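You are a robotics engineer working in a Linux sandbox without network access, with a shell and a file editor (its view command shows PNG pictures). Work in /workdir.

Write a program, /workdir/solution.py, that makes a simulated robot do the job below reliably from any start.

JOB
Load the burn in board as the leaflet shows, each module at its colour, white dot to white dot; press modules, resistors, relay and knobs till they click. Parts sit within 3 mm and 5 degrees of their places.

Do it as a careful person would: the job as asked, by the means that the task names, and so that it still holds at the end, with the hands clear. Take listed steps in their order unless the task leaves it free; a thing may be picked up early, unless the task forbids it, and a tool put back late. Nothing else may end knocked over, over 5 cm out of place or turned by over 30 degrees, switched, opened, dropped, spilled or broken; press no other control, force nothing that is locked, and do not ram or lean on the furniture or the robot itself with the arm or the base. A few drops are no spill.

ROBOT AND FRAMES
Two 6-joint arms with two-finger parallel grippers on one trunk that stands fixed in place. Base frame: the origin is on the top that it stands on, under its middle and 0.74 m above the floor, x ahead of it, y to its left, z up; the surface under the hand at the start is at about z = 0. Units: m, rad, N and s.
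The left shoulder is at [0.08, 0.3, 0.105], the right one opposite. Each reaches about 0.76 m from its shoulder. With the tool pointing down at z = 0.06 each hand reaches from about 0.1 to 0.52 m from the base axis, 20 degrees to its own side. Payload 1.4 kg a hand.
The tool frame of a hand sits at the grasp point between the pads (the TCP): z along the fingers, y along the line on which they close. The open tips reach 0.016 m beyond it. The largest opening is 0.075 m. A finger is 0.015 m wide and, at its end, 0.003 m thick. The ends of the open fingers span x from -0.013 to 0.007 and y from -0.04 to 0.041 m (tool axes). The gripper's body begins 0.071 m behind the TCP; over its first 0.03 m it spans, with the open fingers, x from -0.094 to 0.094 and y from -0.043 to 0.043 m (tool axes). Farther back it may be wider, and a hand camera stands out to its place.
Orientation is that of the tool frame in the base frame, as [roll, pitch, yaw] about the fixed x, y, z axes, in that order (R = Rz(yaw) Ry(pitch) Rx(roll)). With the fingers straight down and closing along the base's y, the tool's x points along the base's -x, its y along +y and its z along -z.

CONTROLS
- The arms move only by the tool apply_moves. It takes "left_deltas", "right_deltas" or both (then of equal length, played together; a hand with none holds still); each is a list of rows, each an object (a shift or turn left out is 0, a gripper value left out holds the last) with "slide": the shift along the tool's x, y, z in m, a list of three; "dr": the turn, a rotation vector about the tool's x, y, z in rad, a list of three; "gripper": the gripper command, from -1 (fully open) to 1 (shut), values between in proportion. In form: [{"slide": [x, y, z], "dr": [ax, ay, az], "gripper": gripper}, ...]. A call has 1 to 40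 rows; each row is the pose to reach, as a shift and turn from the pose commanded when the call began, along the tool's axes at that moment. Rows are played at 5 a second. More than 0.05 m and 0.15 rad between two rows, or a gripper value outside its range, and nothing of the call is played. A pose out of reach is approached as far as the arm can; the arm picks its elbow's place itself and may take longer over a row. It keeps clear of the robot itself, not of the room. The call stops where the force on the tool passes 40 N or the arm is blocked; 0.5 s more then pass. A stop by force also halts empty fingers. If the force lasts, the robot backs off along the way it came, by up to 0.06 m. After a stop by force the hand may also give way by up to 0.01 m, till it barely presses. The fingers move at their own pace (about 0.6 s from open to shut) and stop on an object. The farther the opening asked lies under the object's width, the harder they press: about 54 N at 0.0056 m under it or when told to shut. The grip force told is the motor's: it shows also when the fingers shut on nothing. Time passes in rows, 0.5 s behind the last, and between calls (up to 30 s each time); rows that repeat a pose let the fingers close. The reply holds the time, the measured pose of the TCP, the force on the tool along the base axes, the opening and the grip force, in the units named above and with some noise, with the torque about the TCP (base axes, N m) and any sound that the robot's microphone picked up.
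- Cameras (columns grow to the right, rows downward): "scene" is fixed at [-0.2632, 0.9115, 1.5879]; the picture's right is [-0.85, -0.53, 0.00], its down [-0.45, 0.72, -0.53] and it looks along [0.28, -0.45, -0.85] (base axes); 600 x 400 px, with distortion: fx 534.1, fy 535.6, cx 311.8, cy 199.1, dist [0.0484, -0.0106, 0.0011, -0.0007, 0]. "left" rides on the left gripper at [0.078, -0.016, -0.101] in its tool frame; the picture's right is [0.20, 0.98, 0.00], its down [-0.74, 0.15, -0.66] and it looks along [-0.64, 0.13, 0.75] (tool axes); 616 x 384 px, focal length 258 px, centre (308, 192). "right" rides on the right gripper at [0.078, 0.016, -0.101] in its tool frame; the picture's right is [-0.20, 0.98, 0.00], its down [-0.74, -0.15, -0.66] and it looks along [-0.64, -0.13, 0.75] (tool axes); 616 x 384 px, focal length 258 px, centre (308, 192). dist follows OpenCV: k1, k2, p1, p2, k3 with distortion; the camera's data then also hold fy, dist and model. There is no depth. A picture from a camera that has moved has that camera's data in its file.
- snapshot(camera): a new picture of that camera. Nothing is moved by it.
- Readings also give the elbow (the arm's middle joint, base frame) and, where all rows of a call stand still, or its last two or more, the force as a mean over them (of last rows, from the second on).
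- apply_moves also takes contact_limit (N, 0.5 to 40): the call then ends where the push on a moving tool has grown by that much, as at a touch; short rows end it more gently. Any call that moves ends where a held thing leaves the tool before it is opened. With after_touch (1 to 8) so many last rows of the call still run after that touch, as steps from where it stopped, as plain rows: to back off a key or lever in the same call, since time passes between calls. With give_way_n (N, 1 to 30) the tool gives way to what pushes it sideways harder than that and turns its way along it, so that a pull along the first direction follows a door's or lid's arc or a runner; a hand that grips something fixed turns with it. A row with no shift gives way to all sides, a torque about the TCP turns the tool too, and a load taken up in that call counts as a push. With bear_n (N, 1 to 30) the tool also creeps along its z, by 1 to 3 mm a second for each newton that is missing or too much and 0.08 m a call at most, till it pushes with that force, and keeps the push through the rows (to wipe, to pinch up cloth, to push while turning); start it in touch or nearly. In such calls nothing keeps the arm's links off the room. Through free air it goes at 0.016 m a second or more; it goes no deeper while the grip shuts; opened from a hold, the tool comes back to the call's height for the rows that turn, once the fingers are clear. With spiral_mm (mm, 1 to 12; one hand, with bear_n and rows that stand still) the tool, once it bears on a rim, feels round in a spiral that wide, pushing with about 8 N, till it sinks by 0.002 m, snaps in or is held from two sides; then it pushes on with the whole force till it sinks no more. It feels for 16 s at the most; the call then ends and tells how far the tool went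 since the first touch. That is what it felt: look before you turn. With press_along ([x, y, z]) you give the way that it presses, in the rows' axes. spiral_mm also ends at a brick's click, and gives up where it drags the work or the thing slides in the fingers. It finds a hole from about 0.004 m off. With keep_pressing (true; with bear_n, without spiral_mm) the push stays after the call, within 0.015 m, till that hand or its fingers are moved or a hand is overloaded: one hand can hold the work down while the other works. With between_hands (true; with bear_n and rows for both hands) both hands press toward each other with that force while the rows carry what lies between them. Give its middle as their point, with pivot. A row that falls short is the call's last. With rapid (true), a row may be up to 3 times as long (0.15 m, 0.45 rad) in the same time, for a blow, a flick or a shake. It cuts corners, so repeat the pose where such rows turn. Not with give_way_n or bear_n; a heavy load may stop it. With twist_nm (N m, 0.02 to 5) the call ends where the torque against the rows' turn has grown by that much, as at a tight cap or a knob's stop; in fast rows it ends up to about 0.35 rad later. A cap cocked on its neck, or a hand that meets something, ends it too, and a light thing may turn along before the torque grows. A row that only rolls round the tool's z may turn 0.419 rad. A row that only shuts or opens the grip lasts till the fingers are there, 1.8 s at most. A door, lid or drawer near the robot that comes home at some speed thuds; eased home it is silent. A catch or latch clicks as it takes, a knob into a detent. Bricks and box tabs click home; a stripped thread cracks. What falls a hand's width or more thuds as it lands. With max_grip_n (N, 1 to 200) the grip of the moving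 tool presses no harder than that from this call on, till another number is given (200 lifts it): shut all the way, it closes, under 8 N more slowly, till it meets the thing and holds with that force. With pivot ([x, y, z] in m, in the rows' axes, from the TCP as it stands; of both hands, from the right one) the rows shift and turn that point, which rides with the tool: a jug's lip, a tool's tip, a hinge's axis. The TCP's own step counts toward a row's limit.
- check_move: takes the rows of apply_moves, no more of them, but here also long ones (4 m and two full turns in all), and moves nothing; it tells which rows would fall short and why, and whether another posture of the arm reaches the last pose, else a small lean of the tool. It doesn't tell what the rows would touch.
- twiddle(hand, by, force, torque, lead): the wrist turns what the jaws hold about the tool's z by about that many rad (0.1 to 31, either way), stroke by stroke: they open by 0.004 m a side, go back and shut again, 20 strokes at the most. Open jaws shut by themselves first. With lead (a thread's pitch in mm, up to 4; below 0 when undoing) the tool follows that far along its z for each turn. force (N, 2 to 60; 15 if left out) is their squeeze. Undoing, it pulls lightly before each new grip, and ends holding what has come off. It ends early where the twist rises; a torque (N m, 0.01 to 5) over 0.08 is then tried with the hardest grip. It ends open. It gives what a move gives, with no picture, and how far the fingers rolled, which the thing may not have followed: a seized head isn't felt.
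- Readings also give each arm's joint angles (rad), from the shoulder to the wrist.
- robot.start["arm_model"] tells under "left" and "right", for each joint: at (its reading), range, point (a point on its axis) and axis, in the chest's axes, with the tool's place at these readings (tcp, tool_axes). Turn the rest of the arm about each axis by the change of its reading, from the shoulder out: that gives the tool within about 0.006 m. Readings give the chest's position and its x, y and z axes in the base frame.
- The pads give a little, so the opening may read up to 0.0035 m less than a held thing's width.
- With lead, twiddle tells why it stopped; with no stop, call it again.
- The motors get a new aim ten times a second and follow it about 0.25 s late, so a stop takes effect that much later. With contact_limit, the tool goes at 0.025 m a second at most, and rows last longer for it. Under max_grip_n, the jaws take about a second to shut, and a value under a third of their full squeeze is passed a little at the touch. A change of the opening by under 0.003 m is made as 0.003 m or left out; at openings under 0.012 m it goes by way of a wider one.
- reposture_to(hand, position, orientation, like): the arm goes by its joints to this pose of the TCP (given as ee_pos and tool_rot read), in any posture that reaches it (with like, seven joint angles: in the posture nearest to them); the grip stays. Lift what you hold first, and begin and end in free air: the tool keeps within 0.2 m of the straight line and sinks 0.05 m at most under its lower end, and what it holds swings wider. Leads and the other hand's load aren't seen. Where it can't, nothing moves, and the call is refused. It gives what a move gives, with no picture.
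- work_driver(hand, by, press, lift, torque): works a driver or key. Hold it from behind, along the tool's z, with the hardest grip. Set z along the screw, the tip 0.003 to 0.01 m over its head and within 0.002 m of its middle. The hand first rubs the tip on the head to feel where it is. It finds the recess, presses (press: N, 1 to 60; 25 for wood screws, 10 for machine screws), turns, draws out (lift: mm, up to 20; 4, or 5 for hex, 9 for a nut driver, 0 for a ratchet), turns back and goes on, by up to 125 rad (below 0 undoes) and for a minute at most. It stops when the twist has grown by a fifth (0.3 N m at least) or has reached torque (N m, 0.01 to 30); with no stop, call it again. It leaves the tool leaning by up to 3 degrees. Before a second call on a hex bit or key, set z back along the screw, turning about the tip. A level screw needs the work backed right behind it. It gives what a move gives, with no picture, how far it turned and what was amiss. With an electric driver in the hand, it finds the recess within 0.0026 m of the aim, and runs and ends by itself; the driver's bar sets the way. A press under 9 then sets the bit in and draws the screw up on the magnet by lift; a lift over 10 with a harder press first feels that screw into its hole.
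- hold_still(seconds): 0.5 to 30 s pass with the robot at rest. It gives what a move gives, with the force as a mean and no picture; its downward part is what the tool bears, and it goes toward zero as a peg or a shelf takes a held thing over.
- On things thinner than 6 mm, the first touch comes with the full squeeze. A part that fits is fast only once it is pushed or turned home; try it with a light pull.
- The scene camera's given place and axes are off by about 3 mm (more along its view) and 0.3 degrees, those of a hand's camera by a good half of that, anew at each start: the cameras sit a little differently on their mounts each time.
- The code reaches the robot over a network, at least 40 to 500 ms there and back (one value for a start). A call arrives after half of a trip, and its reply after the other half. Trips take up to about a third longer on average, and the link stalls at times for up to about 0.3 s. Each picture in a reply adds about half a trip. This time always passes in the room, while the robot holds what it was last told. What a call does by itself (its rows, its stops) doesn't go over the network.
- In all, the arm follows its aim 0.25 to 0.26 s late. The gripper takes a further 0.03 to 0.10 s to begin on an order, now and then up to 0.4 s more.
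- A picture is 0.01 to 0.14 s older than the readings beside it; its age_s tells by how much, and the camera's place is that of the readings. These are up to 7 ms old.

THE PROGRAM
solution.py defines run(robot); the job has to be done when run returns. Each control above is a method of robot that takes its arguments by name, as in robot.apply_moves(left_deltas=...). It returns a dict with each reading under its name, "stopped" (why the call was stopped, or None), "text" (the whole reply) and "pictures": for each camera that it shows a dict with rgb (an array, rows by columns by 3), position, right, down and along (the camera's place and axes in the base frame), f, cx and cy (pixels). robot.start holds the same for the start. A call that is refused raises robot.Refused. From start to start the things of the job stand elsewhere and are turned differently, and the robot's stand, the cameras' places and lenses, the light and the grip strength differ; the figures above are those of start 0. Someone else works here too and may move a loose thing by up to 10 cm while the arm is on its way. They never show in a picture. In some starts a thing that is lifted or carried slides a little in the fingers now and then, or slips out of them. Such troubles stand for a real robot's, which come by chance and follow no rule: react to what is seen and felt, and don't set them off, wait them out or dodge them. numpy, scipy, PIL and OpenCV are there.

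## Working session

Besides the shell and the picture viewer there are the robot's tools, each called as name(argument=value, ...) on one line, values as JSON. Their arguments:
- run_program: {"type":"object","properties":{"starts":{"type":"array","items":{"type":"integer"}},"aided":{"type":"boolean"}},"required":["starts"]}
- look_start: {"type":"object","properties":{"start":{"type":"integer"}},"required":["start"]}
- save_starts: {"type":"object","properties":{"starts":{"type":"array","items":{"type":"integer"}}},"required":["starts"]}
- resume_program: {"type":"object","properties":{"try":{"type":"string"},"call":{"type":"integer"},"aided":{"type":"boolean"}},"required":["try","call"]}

Start 0 reads:
time_s: 0.0
left_ee_pos: [0.3978, 0.2936, 0.1165]
left_tool_rot: [-3.128, -0.002, -3.139]
left_ft_force: [-0.6, -0.9, 0.2]
left_torque: [-0.03, 0.0, 0.01]
left_opening: 0.0749
left_grip_force: 0.0
left_joint angles: [0.01, 0.431, 0.0, 1.332, 1.379, 1.557, 0.014]
left_elbow: [0.19, 0.2989, 0.3452]
right_ee_pos: [0.3983, -0.2946, 0.1245]
right_tool_rot: [3.129, -0.01, -3.129]
right_ft_force: [-0.6, -0.5, -0.4]
right_torque: [0.01, -0.02, 0.03]
right_opening: 0.0749
right_grip_force: 0.0
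right_joint angles: [0.01, 0.445, 0.0, 1.285, 1.422, 1.559, -0.002]
right_elbow: [0.1938, -0.2989, 0.3431]
chest position: [0.0002, -0.0002, 0.1051]
chest axes: [[1.0, 0.0, 0.0], [0.0, 1.0, 0.0], [0.0, 0.0, 1.0]]
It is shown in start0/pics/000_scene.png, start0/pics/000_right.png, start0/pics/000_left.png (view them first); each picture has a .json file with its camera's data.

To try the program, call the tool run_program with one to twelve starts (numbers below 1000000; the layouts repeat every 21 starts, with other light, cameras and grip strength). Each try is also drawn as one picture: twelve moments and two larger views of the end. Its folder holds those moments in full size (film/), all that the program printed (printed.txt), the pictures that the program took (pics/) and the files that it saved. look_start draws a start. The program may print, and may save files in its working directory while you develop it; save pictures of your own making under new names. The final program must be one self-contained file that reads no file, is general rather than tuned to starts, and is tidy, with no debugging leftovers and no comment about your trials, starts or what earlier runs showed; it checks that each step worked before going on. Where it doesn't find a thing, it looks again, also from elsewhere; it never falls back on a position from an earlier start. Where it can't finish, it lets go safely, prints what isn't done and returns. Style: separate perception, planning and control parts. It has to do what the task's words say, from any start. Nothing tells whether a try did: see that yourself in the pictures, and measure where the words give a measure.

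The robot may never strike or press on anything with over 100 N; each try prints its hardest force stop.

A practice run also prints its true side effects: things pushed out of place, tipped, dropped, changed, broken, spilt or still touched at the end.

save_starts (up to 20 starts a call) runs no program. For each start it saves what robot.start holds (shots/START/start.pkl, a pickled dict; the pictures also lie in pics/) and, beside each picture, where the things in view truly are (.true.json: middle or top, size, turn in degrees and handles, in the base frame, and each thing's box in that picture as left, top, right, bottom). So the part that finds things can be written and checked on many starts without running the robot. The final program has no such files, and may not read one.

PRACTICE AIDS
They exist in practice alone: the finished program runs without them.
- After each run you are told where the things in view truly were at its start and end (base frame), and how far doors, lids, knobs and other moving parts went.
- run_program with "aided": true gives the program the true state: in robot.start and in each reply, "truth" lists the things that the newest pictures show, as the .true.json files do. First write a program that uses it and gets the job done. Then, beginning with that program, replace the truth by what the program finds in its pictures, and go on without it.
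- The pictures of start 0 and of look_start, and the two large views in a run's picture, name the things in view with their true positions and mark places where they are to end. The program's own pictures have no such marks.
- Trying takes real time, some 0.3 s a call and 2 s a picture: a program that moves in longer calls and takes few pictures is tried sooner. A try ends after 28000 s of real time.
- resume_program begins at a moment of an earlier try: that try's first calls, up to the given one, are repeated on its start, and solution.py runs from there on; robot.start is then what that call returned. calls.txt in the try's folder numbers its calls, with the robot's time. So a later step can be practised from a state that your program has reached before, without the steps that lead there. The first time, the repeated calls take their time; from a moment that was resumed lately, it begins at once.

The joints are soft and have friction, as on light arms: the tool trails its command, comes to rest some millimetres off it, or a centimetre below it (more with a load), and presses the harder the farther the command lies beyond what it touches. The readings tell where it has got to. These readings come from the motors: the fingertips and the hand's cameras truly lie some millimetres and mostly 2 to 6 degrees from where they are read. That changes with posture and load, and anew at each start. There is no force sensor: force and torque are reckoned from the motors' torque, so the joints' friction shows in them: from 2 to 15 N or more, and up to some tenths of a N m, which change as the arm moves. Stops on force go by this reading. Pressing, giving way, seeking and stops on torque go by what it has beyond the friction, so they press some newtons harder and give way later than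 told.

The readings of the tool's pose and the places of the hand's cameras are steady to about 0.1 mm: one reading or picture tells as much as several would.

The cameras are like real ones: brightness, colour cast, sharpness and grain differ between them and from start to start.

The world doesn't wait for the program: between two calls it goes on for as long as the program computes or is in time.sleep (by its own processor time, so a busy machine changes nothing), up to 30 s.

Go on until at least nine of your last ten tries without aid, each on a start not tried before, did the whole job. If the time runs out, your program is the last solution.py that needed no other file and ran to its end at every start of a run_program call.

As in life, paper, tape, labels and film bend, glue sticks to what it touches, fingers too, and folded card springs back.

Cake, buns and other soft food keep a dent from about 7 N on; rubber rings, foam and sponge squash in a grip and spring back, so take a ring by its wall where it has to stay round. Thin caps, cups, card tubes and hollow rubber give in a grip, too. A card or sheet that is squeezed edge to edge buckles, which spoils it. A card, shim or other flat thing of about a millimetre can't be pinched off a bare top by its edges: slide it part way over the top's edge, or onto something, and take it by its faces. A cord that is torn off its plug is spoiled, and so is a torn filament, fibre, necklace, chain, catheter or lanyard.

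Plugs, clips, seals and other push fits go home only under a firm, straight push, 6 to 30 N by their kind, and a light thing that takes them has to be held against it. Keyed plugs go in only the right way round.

```bash
cd /workdir; ls -laR . | head -60; nproc; free -g; python3 -c "import cv2, numpy, scipy; print(cv2.__version__, numpy.__version__, scipy.__version__)"; pip list 2>/dev/null
```

```text
.:
total 16
drwxr-xr-x  4 agent agent 4096 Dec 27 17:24 .
drwxr-xr-x 22 root  root  4096 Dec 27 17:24 ..
drwxr-xr-x  2 agent agent 4096 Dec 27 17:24 pics
drwxr-xr-x  3 agent agent 4096 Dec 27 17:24 start0

./pics:
total 8
drwxr-xr-x 2 agent agent 4096 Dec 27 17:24 .
drwxr-xr-x 4 agent agent 4096 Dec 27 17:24 ..

./start0:
total 12
drwxr-xr-x 3 agent agent 4096 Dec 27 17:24 .
drwxr-xr-x 4 agent agent 4096 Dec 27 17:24 ..
drwxr-xr-x 2 agent agent 4096 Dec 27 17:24 pics

./start0/pics:
total 1056
drwxr-xr-x 2 agent agent   4096 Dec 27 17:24 .
drwxr-xr-x 3 agent agent   4096 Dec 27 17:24 ..
-rw-r--r-- 1 agent agent    199 Jan  1  1970 000_left.json
-rw-r--r-- 1 agent agent 323587 Jan  1  1970 000_left.png
-rw-r--r-- 1 agent agent    200 Jan  1  1970 000_right.json
-rw-r--r-- 1 agent agent 366946 Jan  1  1970 000_right.png
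-rw-r--r-- 1 agent agent    279 Jan  1  1970 000_scene.json
-rw-r--r-- 1 agent agent 362414 Jan  1  1970 000_scene.png
2
               total        used        free      shared  buff/cache   available
Mem:               3           0           3           0           0           3
Swap:              0           0           0
4.12.0 2.3.5 1.16.1
```

View /workdir/start0/pics/000_scene.png

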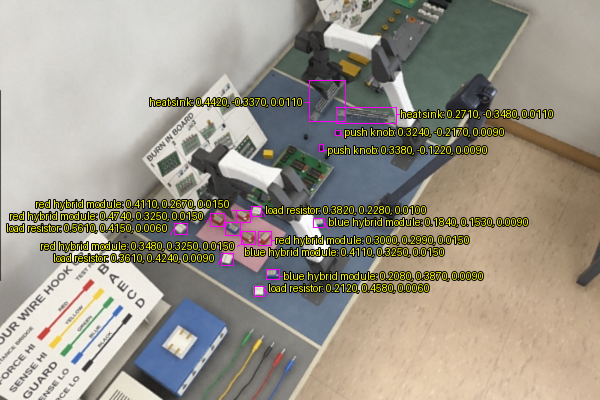

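View /workdir/start0/pics/000_right.png

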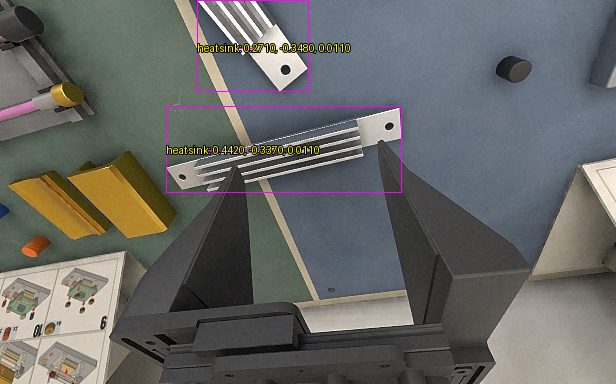

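View /workdir/start0/pics/000_left.png

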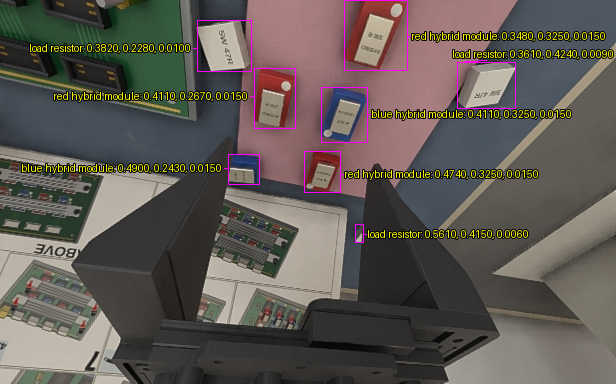

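save_starts(starts=[0,1,2,3,4,5,6,7,8,9,10,11,12,13,14,15,16,17,18,19])

```text
shots/0: start.pkl, pics/000_scene.true.json, pics/000_right.true.json, pics/000_left.true.json
shots/1: start.pkl, pics/000_scene.true.json, pics/000_right.true.json, pics/000_left.true.json
shots/2: start.pkl, pics/000_scene.true.json, pics/000_right.true.json, pics/000_left.true.json
shots/3: start.pkl, pics/000_scene.true.json, pics/000_right.true.json, pics/000_left.true.json
shots/4: start.pkl, pics/000_scene.true.json, pics/000_right.true.json, pics/000_left.true.json
shots/5: start.pkl, pics/000_scene.true.json, pics/000_right.true.json, pics/000_left.true.json
shots/6: start.pkl, pics/000_scene.true.json, pics/000_right.true.json, pics/000_left.true.json
shots/7: start.pkl, pics/000_scene.true.json, pics/000_right.true.json, pics/000_left.true.json
shots/8: start.pkl, pics/000_scene.true.json, pics/000_right.true.json, pics/000_left.true.json
shots/9: start.pkl, pics/000_scene.true.json, pics/000_right.true.json, pics/000_left.true.json
shots/10: start.pkl, pics/000_scene.true.json, pics/000_right.true.json, pics/000_left.true.json
shots/11: start.pkl, pics/000_scene.true.json, pics/000_right.true.json, pics/000_left.true.json
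shots/12: start.pkl, pics/000_scene.true.json, pics/000_right.true.json, pics/000_left.true.json
shots/13: start.pkl, pics/000_scene.true.json, pics/000_right.true.json, pics/000_left.true.json
shots/14: start.pkl, pics/000_scene.true.json, pics/000_right.true.json, pics/000_left.true.json
shots/15: start.pkl, pics/000_scene.true.json, pics/000_right.true.json, pics/000_left.true.json
shots/16: start.pkl, pics/000_scene.true.json, pics/000_right.true.json, pics/000_left.true.json
shots/17: start.pkl, pics/000_scene.true.json, pics/000_right.true.json, pics/000_left.true.json
shots/18: start.pkl, pics/000_scene.true.json, pics/000_right.true.json, pics/000_left.true.json
shots/19: start.pkl, pics/000_scene.true.json, pics/000_right.true.json, pics/000_left.true.json
```

```bash
cd /workdir; cat start0/pics/*.json; ls -R shots | head -40
```

```text
{"position": [0.3199, 0.2783, 0.2181], "right": [-0.2045, 0.9788, -0.0125], "down": [0.7395, 0.1628, 0.6531], "along": [0.6414, 0.1243, -0.7571], "f": 258.4, "cx": 308.0, "cy": 192.0, "age_s": 0.125}{"position": [0.3215, -0.2805, 0.2274], "right": [0.1929, 0.9811, 0.0112], "down": [0.7466, -0.1542, 0.6471], "along": [0.6367, -0.1164, -0.7623], "f": 258.4, "cx": 308.0, "cy": 192.0, "age_s": 0.112}{"position": [-0.2632, 0.9115, 1.5879], "right": [-0.8467, -0.5321, 0.0], "down": [-0.4517, 0.7187, -0.5286], "along": [0.2813, -0.4476, -0.8489], "f": 534.1, "cx": 311.8, "cy": 199.1, "fy": 535.6, "dist": [0.0484, -0.0106, 0.0011, -0.0007, 0], "model": "radial", "age_s": 0.123}shots:
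0
1
10
11
12
13
14
15
16
17
18
19
2
3
4
5
6
7
8
9

shots/0:
pics
start.pkl

shots/0/pics:
000_left.json
000_left.png
000_left.true.json
000_right.json
000_right.png
000_right.true.json
000_scene.json
000_scene.png
000_scene.true.json

shots/1:
pics
start.pkl
```

```bash
cd /workdir; cat shots/0/pics/000_scene.true.json; echo; cat shots/0/pics/000_left.true.json; echo; cat shots/0/pics/000_right.true.json; python3 -c "
import pickle
d=pickle.load(open('shots/0/start.pkl','rb'))
for k,v in d.items():
    if k=='pictures':
        for c,p in v.items(): print(c,{a:(b.shape if a=='rgb' else b) for a,b in p.items()})
    else: print(k,':',v)
"
```

```text
{"time_s": 0.0, "things": [{"name": "heat sink", "centre": [0.271, -0.348, 0.011], "size": [0.236, 0.03, 0.021], "yaw": -157.0, "tilt": 0, "foot_top_z": [0.0, 0.021], "box": [336, 107, 396, 123]}, {"name": "heat sink", "centre": [0.442, -0.337, 0.011], "size": [0.236, 0.03, 0.021], "yaw": -89.0, "tilt": 0, "foot_top_z": [0.0, 0.021], "box": [309, 80, 345, 121]}, {"name": "red hybrid module", "centre": [0.348, 0.325, 0.015], "size": [0.026, 0.04, 0.017], "yaw": -90.0, "tilt": 0, "foot_top_z": [0.006, 0.023], "box": [241, 231, 255, 244]}, {"name": "blue hybrid module", "centre": [0.184, 0.153, 0.009], "size": [0.026, 0.04, 0.017], "yaw": 128.0, "tilt": 0, "foot_top_z": [0.0, 0.017], "box": [313, 218, 324, 227]}, {"name": "blue hybrid module", "centre": [0.411, 0.325, 0.015], "size": [0.026, 0.04, 0.017], "yaw": 90.0, "tilt": 0, "foot_top_z": [0.006, 0.023], "box": [225, 222, 240, 235]}, {"name": "red hybrid module", "centre": [0.411, 0.267, 0.015], "size": [0.026, 0.04, 0.017], "yaw": -90.0, "tilt": 0, "foot_top_z": [0.006, 0.023], "box": [236, 210, 250, 222]}, {"name": "blue hybrid module", "centre": [0.49, 0.243, 0.015], "size":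 [0.026, 0.04, 0.017], "yaw": 8.0, "tilt": 0, "foot_top_z": [0.006, 0.023]}, {"name": "red hybrid module", "centre": [0.474, 0.325, 0.015], "size": [0.026, 0.04, 0.017], "yaw": 90.0, "tilt": 0, "foot_top_z": [0.006, 0.023], "box": [210, 213, 224, 226]}, {"name": "blue hybrid module", "centre": [0.208, 0.387, 0.009], "size": [0.026, 0.04, 0.017], "yaw": -56.0, "tilt": 0, "foot_top_z": [0.0, 0.017], "box": [266, 269, 279, 279]}, {"name": "red hybrid module", "centre": [0.3, 0.299, 0.015], "size": [0.026, 0.04, 0.017], "yaw": 176.0, "tilt": 0, "foot_top_z": [0.006, 0.023], "box": [258, 231, 271, 245]}, {"name": "load resistor", "centre": [0.561, 0.415, 0.006], "size": [0.028, 0.012, 0.028], "yaw": -4.0, "tilt": 90, "foot_top_z": [0.0, 0.012], "box": [174, 223, 187, 234]}, {"name": "load resistor", "centre": [0.361, 0.424, 0.009], "size": [0.028, 0.012, 0.028], "yaw": 107.0, "tilt": 93, "foot_top_z": [0.0, 0.019], "box": [221, 253, 233, 265]}, {"name": "load resistor", "centre": [0.212, 0.458, 0.006], "size": [0.028, 0.012, 0.028], "yaw": 32.0, "tilt": 90, "foot_top_z": [0.0, 0.012], "box": [254, 286, 264, 296]}, {"name": "load resistor", "centre": [0.382, 0.228, 0.01], "size": [0.028, 0.012, 0.028], "yaw": -159.0, "tilt": 79, "foot_top_z": [0.0, 0.019], "box": [251, 206, 261, 216]}, {"name": "push knob", "centre": [0.324, -0.217, 0.009], "size": [0.016, 0.016, 0.018], "yaw": 124.0, "tilt": 0, "foot_top_z": [0.0, 0.018], "box": [335, 130, 340, 135]}, {"name": "push knob", "centre": [0.338, -0.122, 0.009], "size": [0.016, 0.016, 0.018], "yaw": 104.0, "tilt": 0, "foot_top_z": [0.0, 0.018], "box": [319, 144, 323, 151]}]}
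{"time_s": 0.0, "things": [{"name": "heat sink", "centre": [0.271, -0.348, 0.011], "size": [0.236, 0.03, 0.021], "yaw": -157.0, "tilt": 0, "foot_top_z": [0.0, 0.021]}, {"name": "heat sink", "centre": [0.442, -0.337, 0.011], "size": [0.236, 0.03, 0.021], "yaw": -89.0, "tilt": 0, "foot_top_z": [0.0, 0.021]}, {"name": "red hybrid module", "centre": [0.348, 0.325, 0.015], "size": [0.026, 0.04, 0.017], "yaw": -90.0, "tilt": 0, "foot_top_z": [0.006, 0.023], "box": [344, 0, 407, 70]}, {"name": "blue hybrid module", "centre": [0.184, 0.153, 0.009], "size": [0.026, 0.04, 0.017], "yaw": 128.0, "tilt": 0, "foot_top_z": [0.0, 0.017]}, {"name": "blue hybrid module", "centre": [0.411, 0.325, 0.015], "size": [0.026, 0.04, 0.017], "yaw": 90.0, "tilt": 0, "foot_top_z": [0.006, 0.023], "box": [321, 87, 367, 142]}, {"name": "red hybrid module", "centre": [0.411, 0.267, 0.015], "size": [0.026, 0.04, 0.017], "yaw": -90.0, "tilt": 0, "foot_top_z": [0.006, 0.023], "box": [254, 68, 295, 128]}, {"name": "blue hybrid module", "centre": [0.49, 0.243, 0.015], "size": [0.026, 0.04, 0.017], "yaw": 8.0, "tilt": 0, "foot_top_z": [0.006, 0.023], "box": [228, 154, 259, 184]}, {"name": "red hybrid module", "centre": [0.474, 0.325, 0.015], "size": [0.026, 0.04, 0.017], "yaw": 90.0, "tilt": 0, "foot_top_z": [0.006, 0.023], "box": [304, 151, 340, 192]}, {"name": "blue hybrid module", "centre": [0.208, 0.387, 0.009], "size": [0.026, 0.04, 0.017], "yaw": -56.0, "tilt": 0, "foot_top_z": [0.0, 0.017]}, {"name": "red hybrid module", "centre": [0.3, 0.299, 0.015], "size": [0.026, 0.04, 0.017], "yaw": 176.0, "tilt": 0, "foot_top_z": [0.006, 0.023]}, {"name": "load resistor", "centre": [0.561, 0.415, 0.006], "size": [0.028, 0.012, 0.028], "yaw": -4.0, "tilt": 90, "foot_top_z": [0.0, 0.012], "box": [355, 224, 363, 242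]}, {"name": "load resistor", "centre": [0.361, 0.424, 0.009], "size": [0.028, 0.012, 0.028], "yaw": 107.0, "tilt": 93, "foot_top_z": [0.0, 0.019], "box": [457, 62, 515, 108]}, {"name": "load resistor", "centre": [0.212, 0.458, 0.006], "size": [0.028, 0.012, 0.028], "yaw": 32.0, "tilt": 90, "foot_top_z": [0.0, 0.012]}, {"name": "load resistor", "centre": [0.382, 0.228, 0.01], "size": [0.028, 0.012, 0.028], "yaw": -159.0, "tilt": 79, "foot_top_z": [0.0, 0.019], "box": [197, 20, 251, 71]}, {"name": "push knob", "centre": [0.324, -0.217, 0.009], "size": [0.016, 0.016, 0.018], "yaw": 124.0, "tilt": 0, "foot_top_z": [0.0, 0.018]}, {"name": "push knob", "centre": [0.338, -0.122, 0.009], "size": [0.016, 0.016, 0.018], "yaw": 104.0, "tilt": 0, "foot_top_z": [0.0, 0.018]}]}
{"time_s": 0.0, "things": [{"name": "heat sink", "centre": [0.271, -0.348, 0.011], "size": [0.236, 0.03, 0.021], "yaw": -157.0, "tilt": 0, "foot_top_z": [0.0, 0.021], "box": [197, 0, 308, 91]}, {"name": "heat sink", "centre": [0.442, -0.337, 0.011], "size": [0.236, 0.03, 0.021], "yaw": -89.0, "tilt": 0, "foot_top_z": [0.0, 0.021], "box": [166, 106, 401, 192]}, {"name": "red hybrid module", "centre": [0.348, 0.325, 0.015], "size": [0.026, 0.04, 0.017], "yaw": -90.0, "tilt": 0, "foot_top_z": [0.006, 0.023]}, {"name": "blue hybrid module", "centre": [0.184, 0.153, 0.009], "size": [0.026, 0.04, 0.017], "yaw": 128.0, "tilt": 0, "foot_top_z": [0.0, 0.017]}, {"name": "blue hybrid module", "centre": [0.411, 0.325, 0.015], "size": [0.026, 0.04, 0.017], "yaw": 90.0, "tilt": 0, "foot_top_z": [0.006, 0.023]}, {"name": "red hybrid module", "centre": [0.411, 0.267, 0.015], "size": [0.026, 0.04, 0.017], "yaw": -90.0, "tilt": 0, "foot_top_z": [0.006, 0.023]}, {"name": "blue hybrid module", "centre": [0.49, 0.243, 0.015], "size":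 [0.026, 0.04, 0.017], "yaw": 8.0, "tilt": 0, "foot_top_z": [0.006, 0.023]}, {"name": "red hybrid module", "centre": [0.474, 0.325, 0.015], "size": [0.026, 0.04, 0.017], "yaw": 90.0, "tilt": 0, "foot_top_z": [0.006, 0.023]}, {"name": "blue hybrid module", "centre": [0.208, 0.387, 0.009], "size": [0.026, 0.04, 0.017], "yaw": -56.0, "tilt": 0, "foot_top_z": [0.0, 0.017]}, {"name": "red hybrid module", "centre": [0.3, 0.299, 0.015], "size": [0.026, 0.04, 0.017], "yaw": 176.0, "tilt": 0, "foot_top_z": [0.006, 0.023]}, {"name": "load resistor", "centre": [0.561, 0.415, 0.006], "size": [0.028, 0.012, 0.028], "yaw": -4.0, "tilt": 90, "foot_top_z": [0.0, 0.012]}, {"name": "load resistor", "centre": [0.361, 0.424, 0.009], "size": [0.028, 0.012, 0.028], "yaw": 107.0, "tilt": 93, "foot_top_z": [0.0, 0.019]}, {"name": "load resistor", "centre": [0.212, 0.458, 0.006], "size": [0.028, 0.012, 0.028], "yaw": 32.0, "tilt": 90, "foot_top_z": [0.0, 0.012]}, {"name": "load resistor", "centre": [0.382, 0.228, 0.01], "size": [0.028, 0.012, 0.028], "yaw": -159.0, "tilt": 79, "foot_top_z": [0.0, 0.019]}, {"name": "push knob", "centre": [0.324, -0.217, 0.009], "size": [0.016, 0.016, 0.018], "yaw": 124.0, "tilt": 0, "foot_top_z": [0.0, 0.018]}, {"name": "push knob", "centre": [0.338, -0.122, 0.009], "size": [0.016, 0.016, 0.018], "yaw": 104.0, "tilt": 0, "foot_top_z": [0.0, 0.018]}]}stopped : None
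text : time_s: 0.0
left_ee_pos: [0.3978, 0.2936, 0.1165]
left_tool_rot: [-3.128, -0.002, -3.139]
left_ft_force: [-0.6, -0.9, 0.2]
left_torque: [-0.03, 0.0, 0.01]
left_opening: 0.0749
left_grip_force: 0.0
left_joint angles: [0.01, 0.431, 0.0, 1.332, 1.379, 1.557, 0.014]
left_elbow: [0.19, 0.2989, 0.3452]
right_ee_pos: [0.3983, -0.2946, 0.1245]
right_tool_rot: [3.129, -0.01, -3.129]
right_ft_force: [-0.6, -0.5, -0.4]
right_torque: [0.01, -0.02, 0.03]
right_opening: 0.0749
right_grip_force: 0.0
right_joint angles: [0.01, 0.445, 0.0, 1.285, 1.422, 1.559, -0.002]
right_elbow: [0.1938, -0.2989, 0.3431]
chest position: [0.0002, -0.0002, 0.1051]
chest axes: [[1.0, 0.0, 0.0], [0.0, 1.0, 0.0], [0.0, 0.0, 1.0]]
time_s : 0.0
left_ee_pos : [0.3978, 0.2936, 0.1165]
left_tool_rot : [-3.128, -0.002, -3.139]
left_ft_force : [-0.6, -0.9, 0.2]
left_torque : [-0.03, 0.0, 0.01]
left_opening : 0.0749
left_grip_force : 0.0
left_joint angles : [0.01, 0.431, 0.0, 1.332, 1.379, 1.557, 0.014]
left_elbow : [0.19, 0.2989, 0.3452]
right_ee_pos : [0.3983, -0.2946, 0.1245]
right_tool_rot : [3.129, -0.01, -3.129]
right_ft_force : [-0.6, -0.5, -0.4]
right_torque : [0.01, -0.02, 0.03]
right_opening : 0.0749
right_grip_force : 0.0
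right_joint angles : [0.01, 0.445, 0.0, 1.285, 1.422, 1.559, -0.002]
right_elbow : [0.1938, -0.2989, 0.3431]
chest position : [0.0002, -0.0002, 0.1051]
chest axes : [[1.0, 0.0, 0.0], [0.0, 1.0, 0.0], [0.0, 0.0, 1.0]]
scene {'position': array([-0.2632,  0.9115,  1.5879]), 'right': array([-0.8467, -0.5321,  0.    ]), 'down': array([-0.4517,  0.7187, -0.5286]), 'along': array([ 0.2813, -0.4476, -0.8489]), 'f': 534.1, 'cx': 311.8, 'cy': 199.1, 'fy': 535.6, 'dist': array([ 0.0484, -0.0106,  0.0011, -0.0007,  0.    ]), 'model': 'radial', 'age_s': 0.123, 'rgb': (400, 600, 3)}
right {'position': array([ 0.3215, -0.2805,  0.2274]), 'right': array([0.1929, 0.9811, 0.0112]), 'down': array([ 0.7466, -0.1542,  0.6471]), 'along': array([ 0.6367, -0.1164, -0.7623]), 'f': 258.4, 'cx': 308.0, 'cy': 192.0, 'age_s': 0.112, 'rgb': (384, 616, 3)}
left {'position': array([0.3199, 0.2783, 0.2181]), 'right': array([-0.2045,  0.9788, -0.0125]), 'down': array([0.7395, 0.1628, 0.6531]), 'along': array([ 0.6414,  0.1243, -0.7571]), 'f': 258.4, 'cx': 308.0, 'cy': 192.0, 'age_s': 0.125, 'rgb': (384, 616, 3)}
arm_model : {'left': {'at': [0.01012, 0.43127, 0.0, 1.33238, 1.37951, 1.55648, 0.01344], 'range': [[-2.58309, 3.01942], [-1.53589, 2.05949], [0.0, 0.0], [0.03491, 3.05433], [-1.53589, 1.53589], [0.03491, 3.10669], [-2.05949, 2.05949]], 'point': [[0.06, 0.3, -0.0409], [0.08, 0.2998, 0.0], [0.08, 0.2998, 0.0], [0.1904, 0.2987, 0.2399], [0.4423, 0.2961, 0.2518], [0.4817, 0.2958, 0.1777], [0.4421, 0.2957, 0.1425]], 'axis': [[0.0, 0.0, -1.0], [0.01, 1.0, 0.0], [0.0, 0.0, 0.0], [0.01, 1.0, 0.0], [0.01, 1.0, 0.0], [1.0, -0.01, -0.0017], [0.0018, 0.0143, 0.9999]], 'slides': [False, False, False, False, False, False, False], 'tcp': [0.3979, 0.2936, 0.0116], 'tool_axes': [[-1.0, -0.0034, 0.0018], [-0.0034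, 0.9999, -0.0143], [-0.0018, -0.0143, -0.9999]]}, 'right': {'at': [0.01047, 0.44454, 0.0, 1.28404, 1.42297, 1.55858, -0.00175], 'range': [[-2.58309, 3.01942], [-1.53589, 2.05949], [0.0, 0.0], [0.03491, 3.05433], [-1.53589, 1.53589], [0.03491, 3.10669], [-2.05949, 2.05949]], 'point': [[0.06, -0.3, -0.0409], [0.08, -0.2998, 0.0], [0.08, -0.2998, 0.0], [0.1935, -0.2986, 0.2384], [0.4449, -0.296, 0.2592], [0.4836, -0.2956, 0.1848], [0.4438, -0.2956, 0.1499]], 'axis': [[0.0, 0.0, 1.0], [-0.0104, 0.9999, 0.0], [0.0, 0.0, 0.0], [-0.0104, 0.9999, 0.0], [-0.0104, 0.9999, 0.0], [-0.9999, -0.0104, 0.0099], [-0.01, 0.012, -0.9999]], 'slides': [False, False, False, False, False, False, False], 'tcp': [0.3985, -0.2945, 0.0193], 'tool_axes': [[-0.9999, -0.0122, 0.0098], [-0.0121, 0.9999, 0.0122], [-0.01, 0.012, -0.9999]]}}
```

look_start(start=1)

```text
time_s: 0.0
left_ee_pos: [0.3974, 0.2941, 0.1163]
left_tool_rot: [-3.13, -0.003, -3.137]
left_ft_force: [0.4, -0.4, -0.2]
left_torque: [-0.03, 0.03, -0.05]
left_opening: 0.075
left_grip_force: 0.0
left_joint angles: [0.01, 0.429, 0.0, 1.335, 1.379, 1.559, 0.016]
left_elbow: [0.1901, 0.2991, 0.3451]
right_ee_pos: [0.3982, -0.295, 0.1241]
right_tool_rot: [3.131, -0.012, 3.134]
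right_ft_force: [-1.1, -0.5, -0.1]
right_torque: [0.01, -0.03, -0.02]
right_opening: 0.075
right_grip_force: 0.1
right_joint angles: [0.009, 0.445, 0.0, 1.285, 1.424, 1.56, 0.016]
right_elbow: [0.1941, -0.2989, 0.3431]
chest position: [0.0, 0.0001, 0.1049]
chest axes: [[1.0, 0.0, 0.0], [0.0, 1.0, 0.0], [0.0, 0.0, 1.0]]
pictures: runs/002_start1/pics/000_scene.png, runs/002_start1/pics/000_right.png, runs/002_start1/pics/000_left.png
```

```bash
cd /workdir; mkdir -p tmp; cat > tmp/mont.py <<'E'
import cv2,numpy as np,sys
ims=[]
for s in range(0,20):
    im=cv2.imread(f'shots/{s}/pics/000_scene.png')
    im=im.copy(); cv2.putText(im,str(s),(5,25),0,1,(0,0,255),2)
    ims.append(im)
for k in range(0,20,9):
    g=ims[k:k+9]
    while len(g)<9: g.append(np.zeros_like(ims[0]))
    cv2.imwrite(f'tmp/scenes{k}.png',np.vstack([np.hstack(g[i:i+3]) for i in (0,3,6)]))
im=cv2.imread('shots/0/pics/000_scene.png')
cv2.imwrite('tmp/s0.png',cv2.resize(im[50:330,120:420],None,fx=4,fy=4,interpolation=cv2.INTER_CUBIC))
E
python3 tmp/mont.py
```

```text
(no output)
```

View /workdir/tmp/scenes0.png

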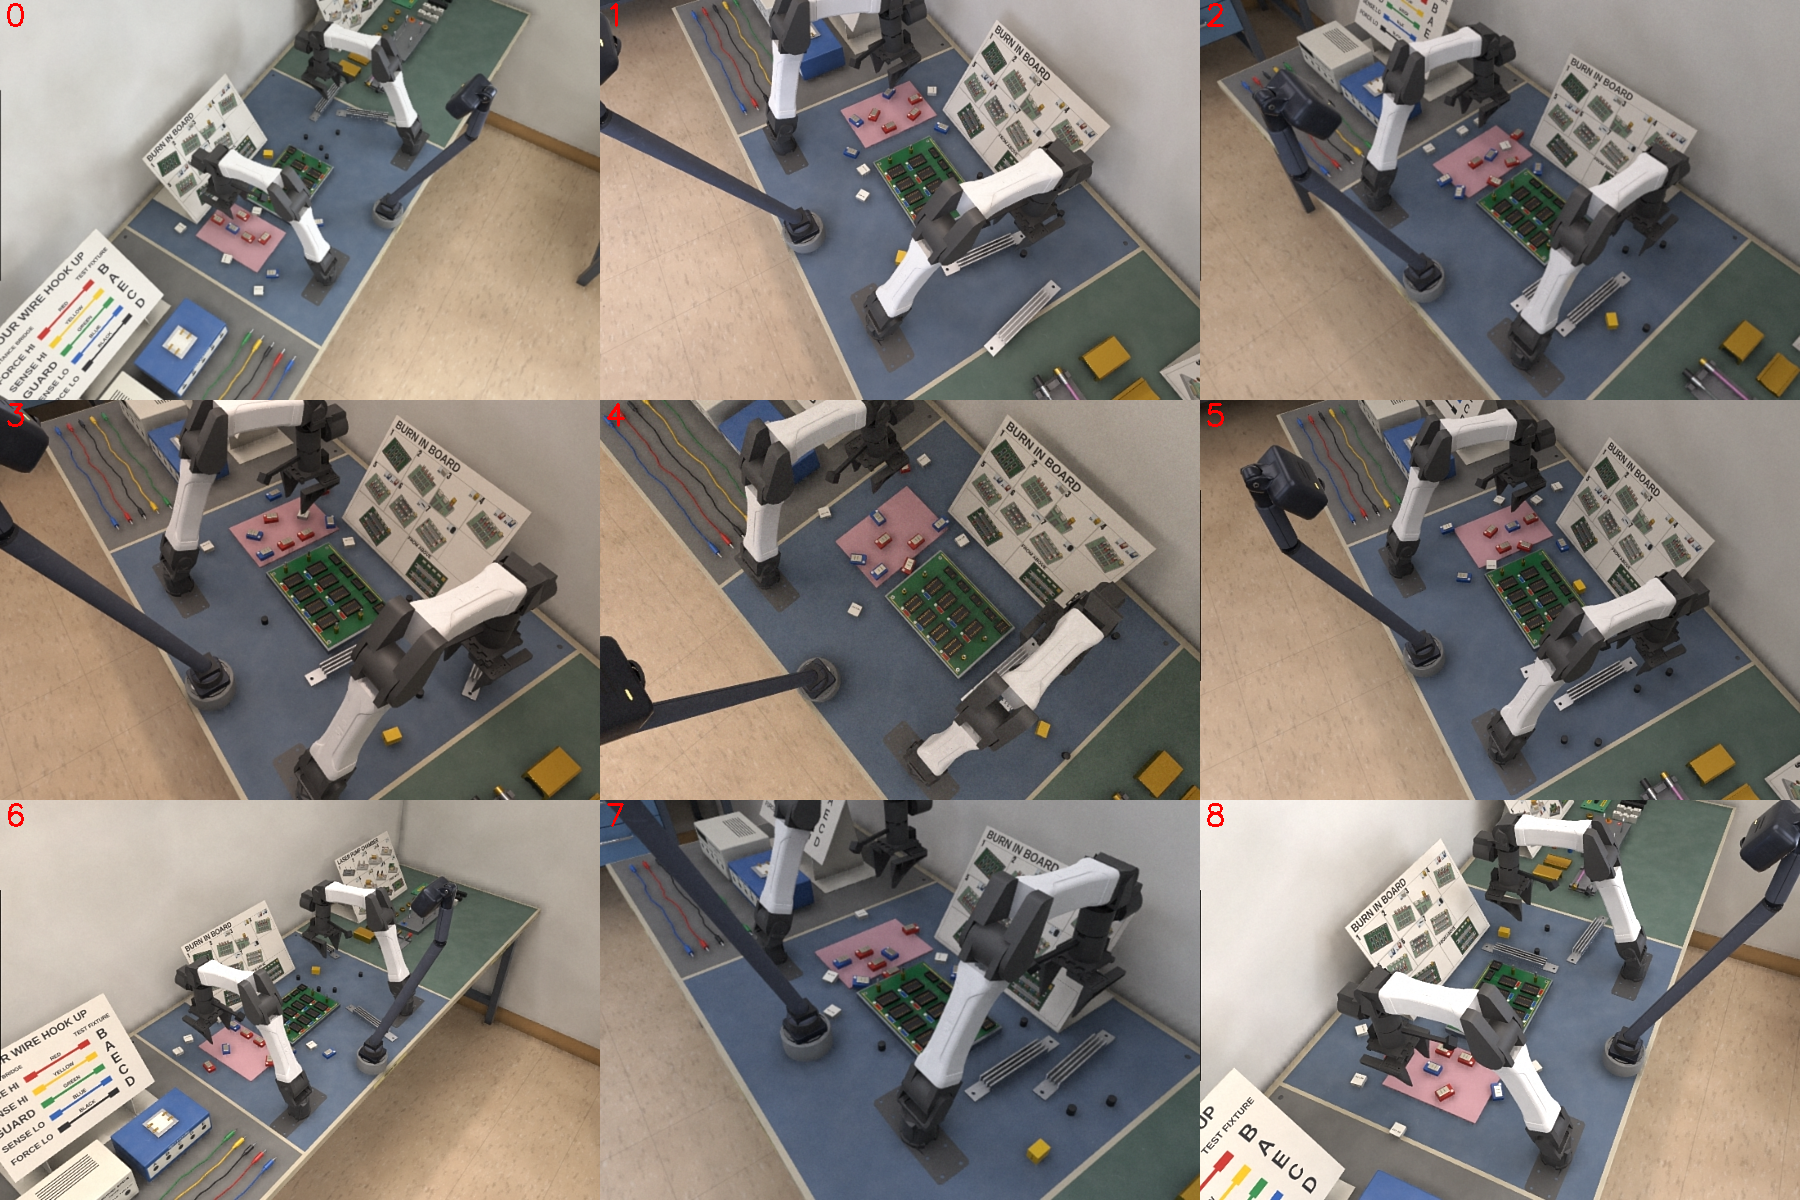

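View /workdir/tmp/s0.png

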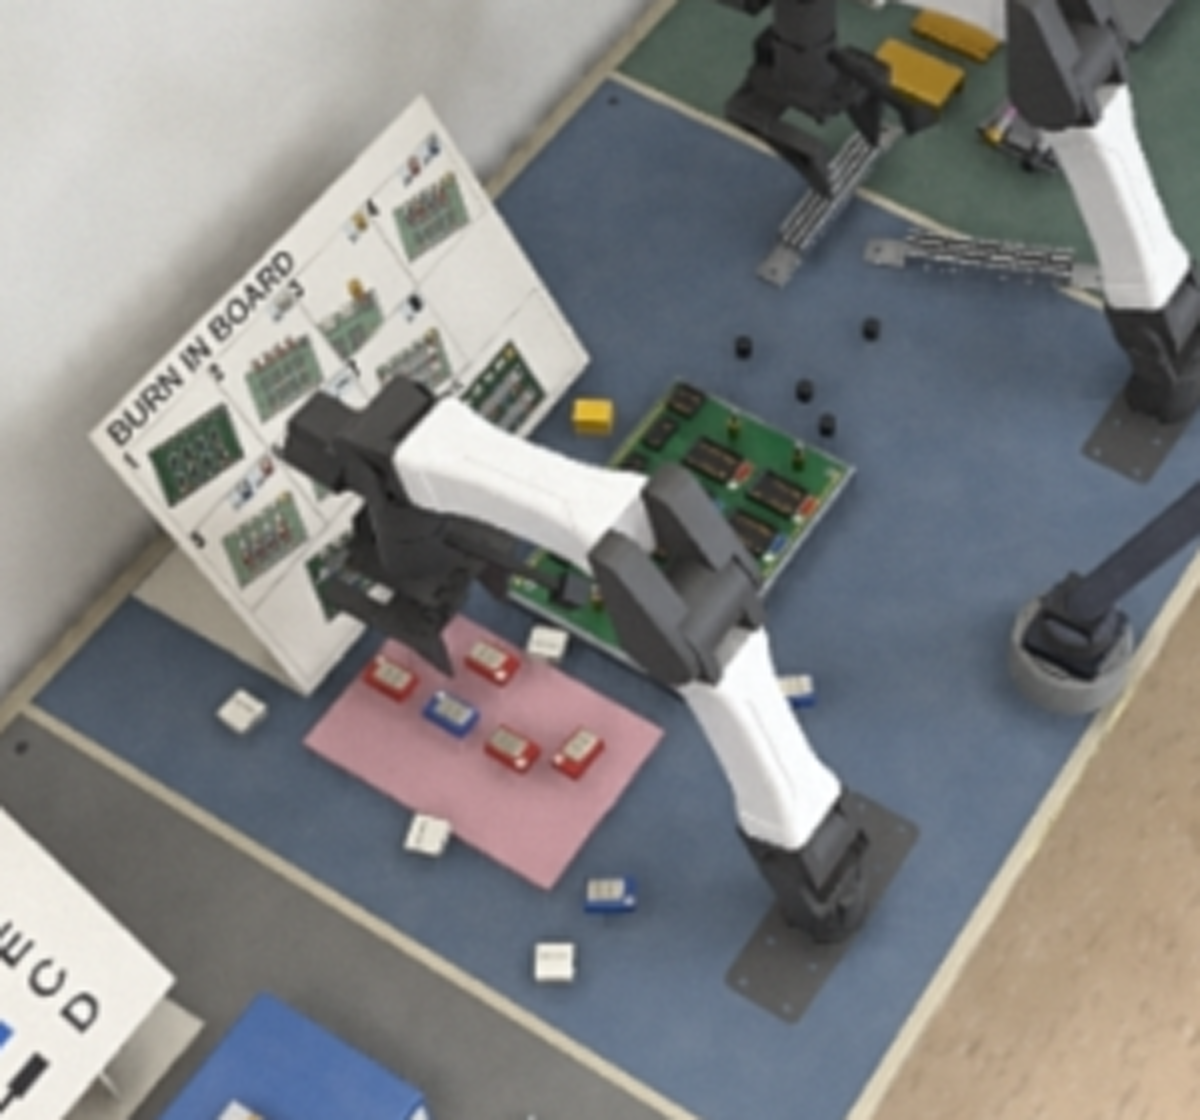

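```bash
cd /workdir; cat > solution.py <<'E'
import numpy as np, pickle
from scipy.spatial.transform import Rotation as Ro
def Rm(rpy): return Ro.from_euler('xyz',rpy).as_matrix()
class A:
    def __init__(s,robot,h):
        s.r=robot;s.h=h;s.p=np.array(robot.start[h+'_ee_pos']);s.R=Rm(robot.start[h+'_tool_rot'])
    def go(s,p,R,**k):
        p=np.array(p,float)
        d=s.R.T@(p-s.p); w=Ro.from_matrix(s.R.T@R).as_rotvec()
        n=int(max(np.linalg.norm(d)/0.03,np.linalg.norm(w)/0.12))+1
        rows=[{'slide':list(d*i/n),'dr':list(w*i/n)} for i in range(1,n+1)]
        rows+= [rows[-1]]*2
        r=s.r.apply_moves(**{s.h+'_deltas':rows},**k)
        s.p=p;s.R=R
        print('go',s.h,p,r['text']); print(list(r.keys()), list(r.get('pictures',{}).keys()))
        return r
def down(yaw,pitch=0):
    return Ro.from_euler('z',yaw,degrees=True).as_matrix()@Ro.from_euler('y',-pitch,degrees=True).as_matrix()@np.diag([-1,1,-1.])
def run(robot):
    print(robot.start.get('truth'))
    L=A(robot,'left');Rr=A(robot,'right')
    log=[]
    for p,y,pt in [([.40,.25,.2],0,0),([.42,.16,.2],0,25),([.47,.15,.2],0,25),([.47,.15,.12],0,25),([.47,.05,.2],0,25),([.47,.05,.12],0,25),([.47,-.05,.2],0,25),([.47,-.05,.12],0,25),([.3,.05,.15],0,-30),([.3,.05,.1],0,-30),([.35,.08,.08],0,0)]:
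        L.go(p,down(y,pt))
        r=robot.snapshot(camera='left'); print(r['text']); log.append(r)
    pickle.dump(log,open('log.pkl','wb'))
E
```

```text
(no output)
```

run_program(starts=[0], aided=true)

```text
start 0: the program ran to its end; ended at 21 s after 22 calls; force stops 0; side effects: none; picture: runs/003_start0/film.png
truly, at the start (base frame, m): heat sink middle [0.271, -0.348, 0.011], turned -157.0 degrees; heat sink middle [0.442, -0.337, 0.011], turned -89.0 degrees; red hybrid module middle [0.348, 0.325, 0.015], turned -90.0 degrees; blue hybrid module middle [0.184, 0.153, 0.009], turned 128.0 degrees; blue hybrid module middle [0.411, 0.325, 0.015], turned 90.0 degrees; red hybrid module middle [0.411, 0.267, 0.015], turned -90.0 degrees; blue hybrid module middle [0.49, 0.243, 0.015], turned 8.0 degrees; red hybrid module middle [0.474, 0.325, 0.015], turned 90.0 degrees; blue hybrid module middle [0.208, 0.387, 0.009], turned -56.0 degrees; red hybrid module middle [0.3, 0.299, 0.015], turned 176.0 degrees; load resistor middle [0.561, 0.415, 0.006], turned -4.0 degrees; load resistor middle [0.361, 0.424, 0.009], turned 107.0 degrees; load resistor middle [0.212, 0.458, 0.006], turned 32.0 degrees; load resistor middle [0.382, 0.228, 0.01], turned -159.0 degrees; push knob middle [0.324, -0.217, 0.009], turned 124.0 degrees; push knob middle [0.338, -0.122, 0.009], turned 104.0 degrees
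truly, at the end (base frame, m): heat sink middle [0.271, -0.348, 0.011], turned -157.0 degrees; heat sink middle [0.442, -0.337, 0.011], turned -89.0 degrees; red hybrid module middle [0.348, 0.325, 0.015], turned -90.0 degrees; blue hybrid module middle [0.411, 0.325, 0.015], turned 90.0 degrees; red hybrid module middle [0.411, 0.267, 0.015], turned -90.0 degrees; blue hybrid module middle [0.49, 0.243, 0.015], turned 8.0 degrees; red hybrid module middle [0.474, 0.325, 0.015], turned 90.0 degrees; blue hybrid module middle [0.208, 0.387, 0.009], turned -56.0 degrees; red hybrid module middle [0.3, 0.299, 0.015], turned 176.0 degrees; load resistor middle [0.561, 0.415, 0.006], turned -4.0 degrees; load resistor middle [0.361, 0.424, 0.009], turned 107.0 degrees; load resistor middle [0.212, 0.458, 0.006], turned 32.0 degrees; load resistor middle [0.382, 0.228, 0.01], turned -159.0 degrees; push knob middle [0.324, -0.217, 0.009], turned 124.0 degrees; push knob middle [0.338, -0.122, 0.009], turned 104.0 degrees; push knob middle [0.414, -0.134, 0.009], turned -15.0 degrees
0.78, -0.75, 6.85]
left_torque: [0.36, -0.2, -0.07]
left_opening: 0.0749
left_grip_force: 0.0
left_joint angles: [0.552, 0.787, 0.0, 1.11, 1.436, 1.447, 0.545]
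left_elbow: [0.2359, 0.1912, 0.2909]
right_ee_pos: [0.3984, -0.2944, 0.1245]
right_tool_rot: [3.129, -0.009, -3.129]
right_ft_force: [0.2, -0.3, -0.9]
right_mean force: [-0.19, 0.25, -0.02]
right_torque: [0.04, -0.01, -0.02]
right_opening: 0.0749
right_grip_force: 0.0
right_joint angles: [0.01, 0.445, 0.0, 1.285, 1.422, 1.559, -0.002]
right_elbow: [0.1938, -0.299, 0.3428]
left joints allow a turn about the tool's z of: [2.618, -1.571]
chest position: [0.0002, -0.0002, 0.1051]
chest axes: [[1.0, 0.0, 0.0001], [0.0, 1.0, 0.0], [-0.0001, 0.0, 1.0]]
['stopped', 'text', 'time_s', 'left_ee_pos', 'left_tool_rot', 'left_ft_force', 'left_mean force', 'left_torque', 'left_opening', 'left_grip_force', 'left_joint angles', 'left_elbow', 'right_ee_pos', 'right_tool_rot', 'right_ft_force', 'right_mean force', 'right_torque', 'right_opening', 'right_grip_force', 'right_joint angles', 'right_elbow', "left joints allow a turn about the tool's z of", 'chest position', 'chest axes', 'truth', 'pictures'] []
taken
go left [0.35 0.08 0.08] time_s: 20.4
left_ee_pos: [0.3565, 0.0701, 0.0453]
left_tool_rot: [-3.002, 0.051, -3.133]
left_ft_force: [-5.8, -6.1, 13.3]
left_mean force: [-5.79, -6.0, 12.54]
left_torque: [0.26, 0.41, 0.33]
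left_opening: 0.0742
left_grip_force: 0.0
left_joint angles: [0.557, 0.457, 0.0, 1.578, 0.988, 1.48, 0.565]
left_elbow: [0.176, 0.2281, 0.3419]
right_ee_pos: [0.3984, -0.2944, 0.1245]
right_tool_rot: [3.129, -0.009, -3.129]
right_ft_force: [-0.3, -0.3, 0.3]
right_mean force: [0.01, -0.18, -0.22]
right_torque: [0.0, 0.03, 0.0]
right_opening: 0.0749
right_grip_force: 0.1
right_joint angles: [0.01, 0.445, 0.0, 1.285, 1.422, 1.559, -0.002]
right_elbow: [0.1938, -0.299, 0.3428]
left joints allow a turn about the tool's z of: [2.618, -1.571]
chest position: [0.0002, -0.0002, 0.1051]
chest axes: [[1.0, 0.0, 0.0001], [0.0, 1.0, 0.0], [-0.0001, 0.0, 1.0]]
['stopped', 'text', 'time_s', 'left_ee_pos', 'left_tool_rot', 'left_ft_force', 'left_mean force', 'left_torque', 'left_opening', 'left_grip_force', 'left_joint angles', 'left_elbow', 'right_ee_pos', 'right_tool_rot', 'right_ft_force', 'right_mean force', 'right_torque', 'right_opening', 'right_grip_force', 'right_joint angles', 'right_elbow', "left joints allow a turn about the tool's z of", 'chest position', 'chest axes', 'truth', 'pictures'] []
taken
```

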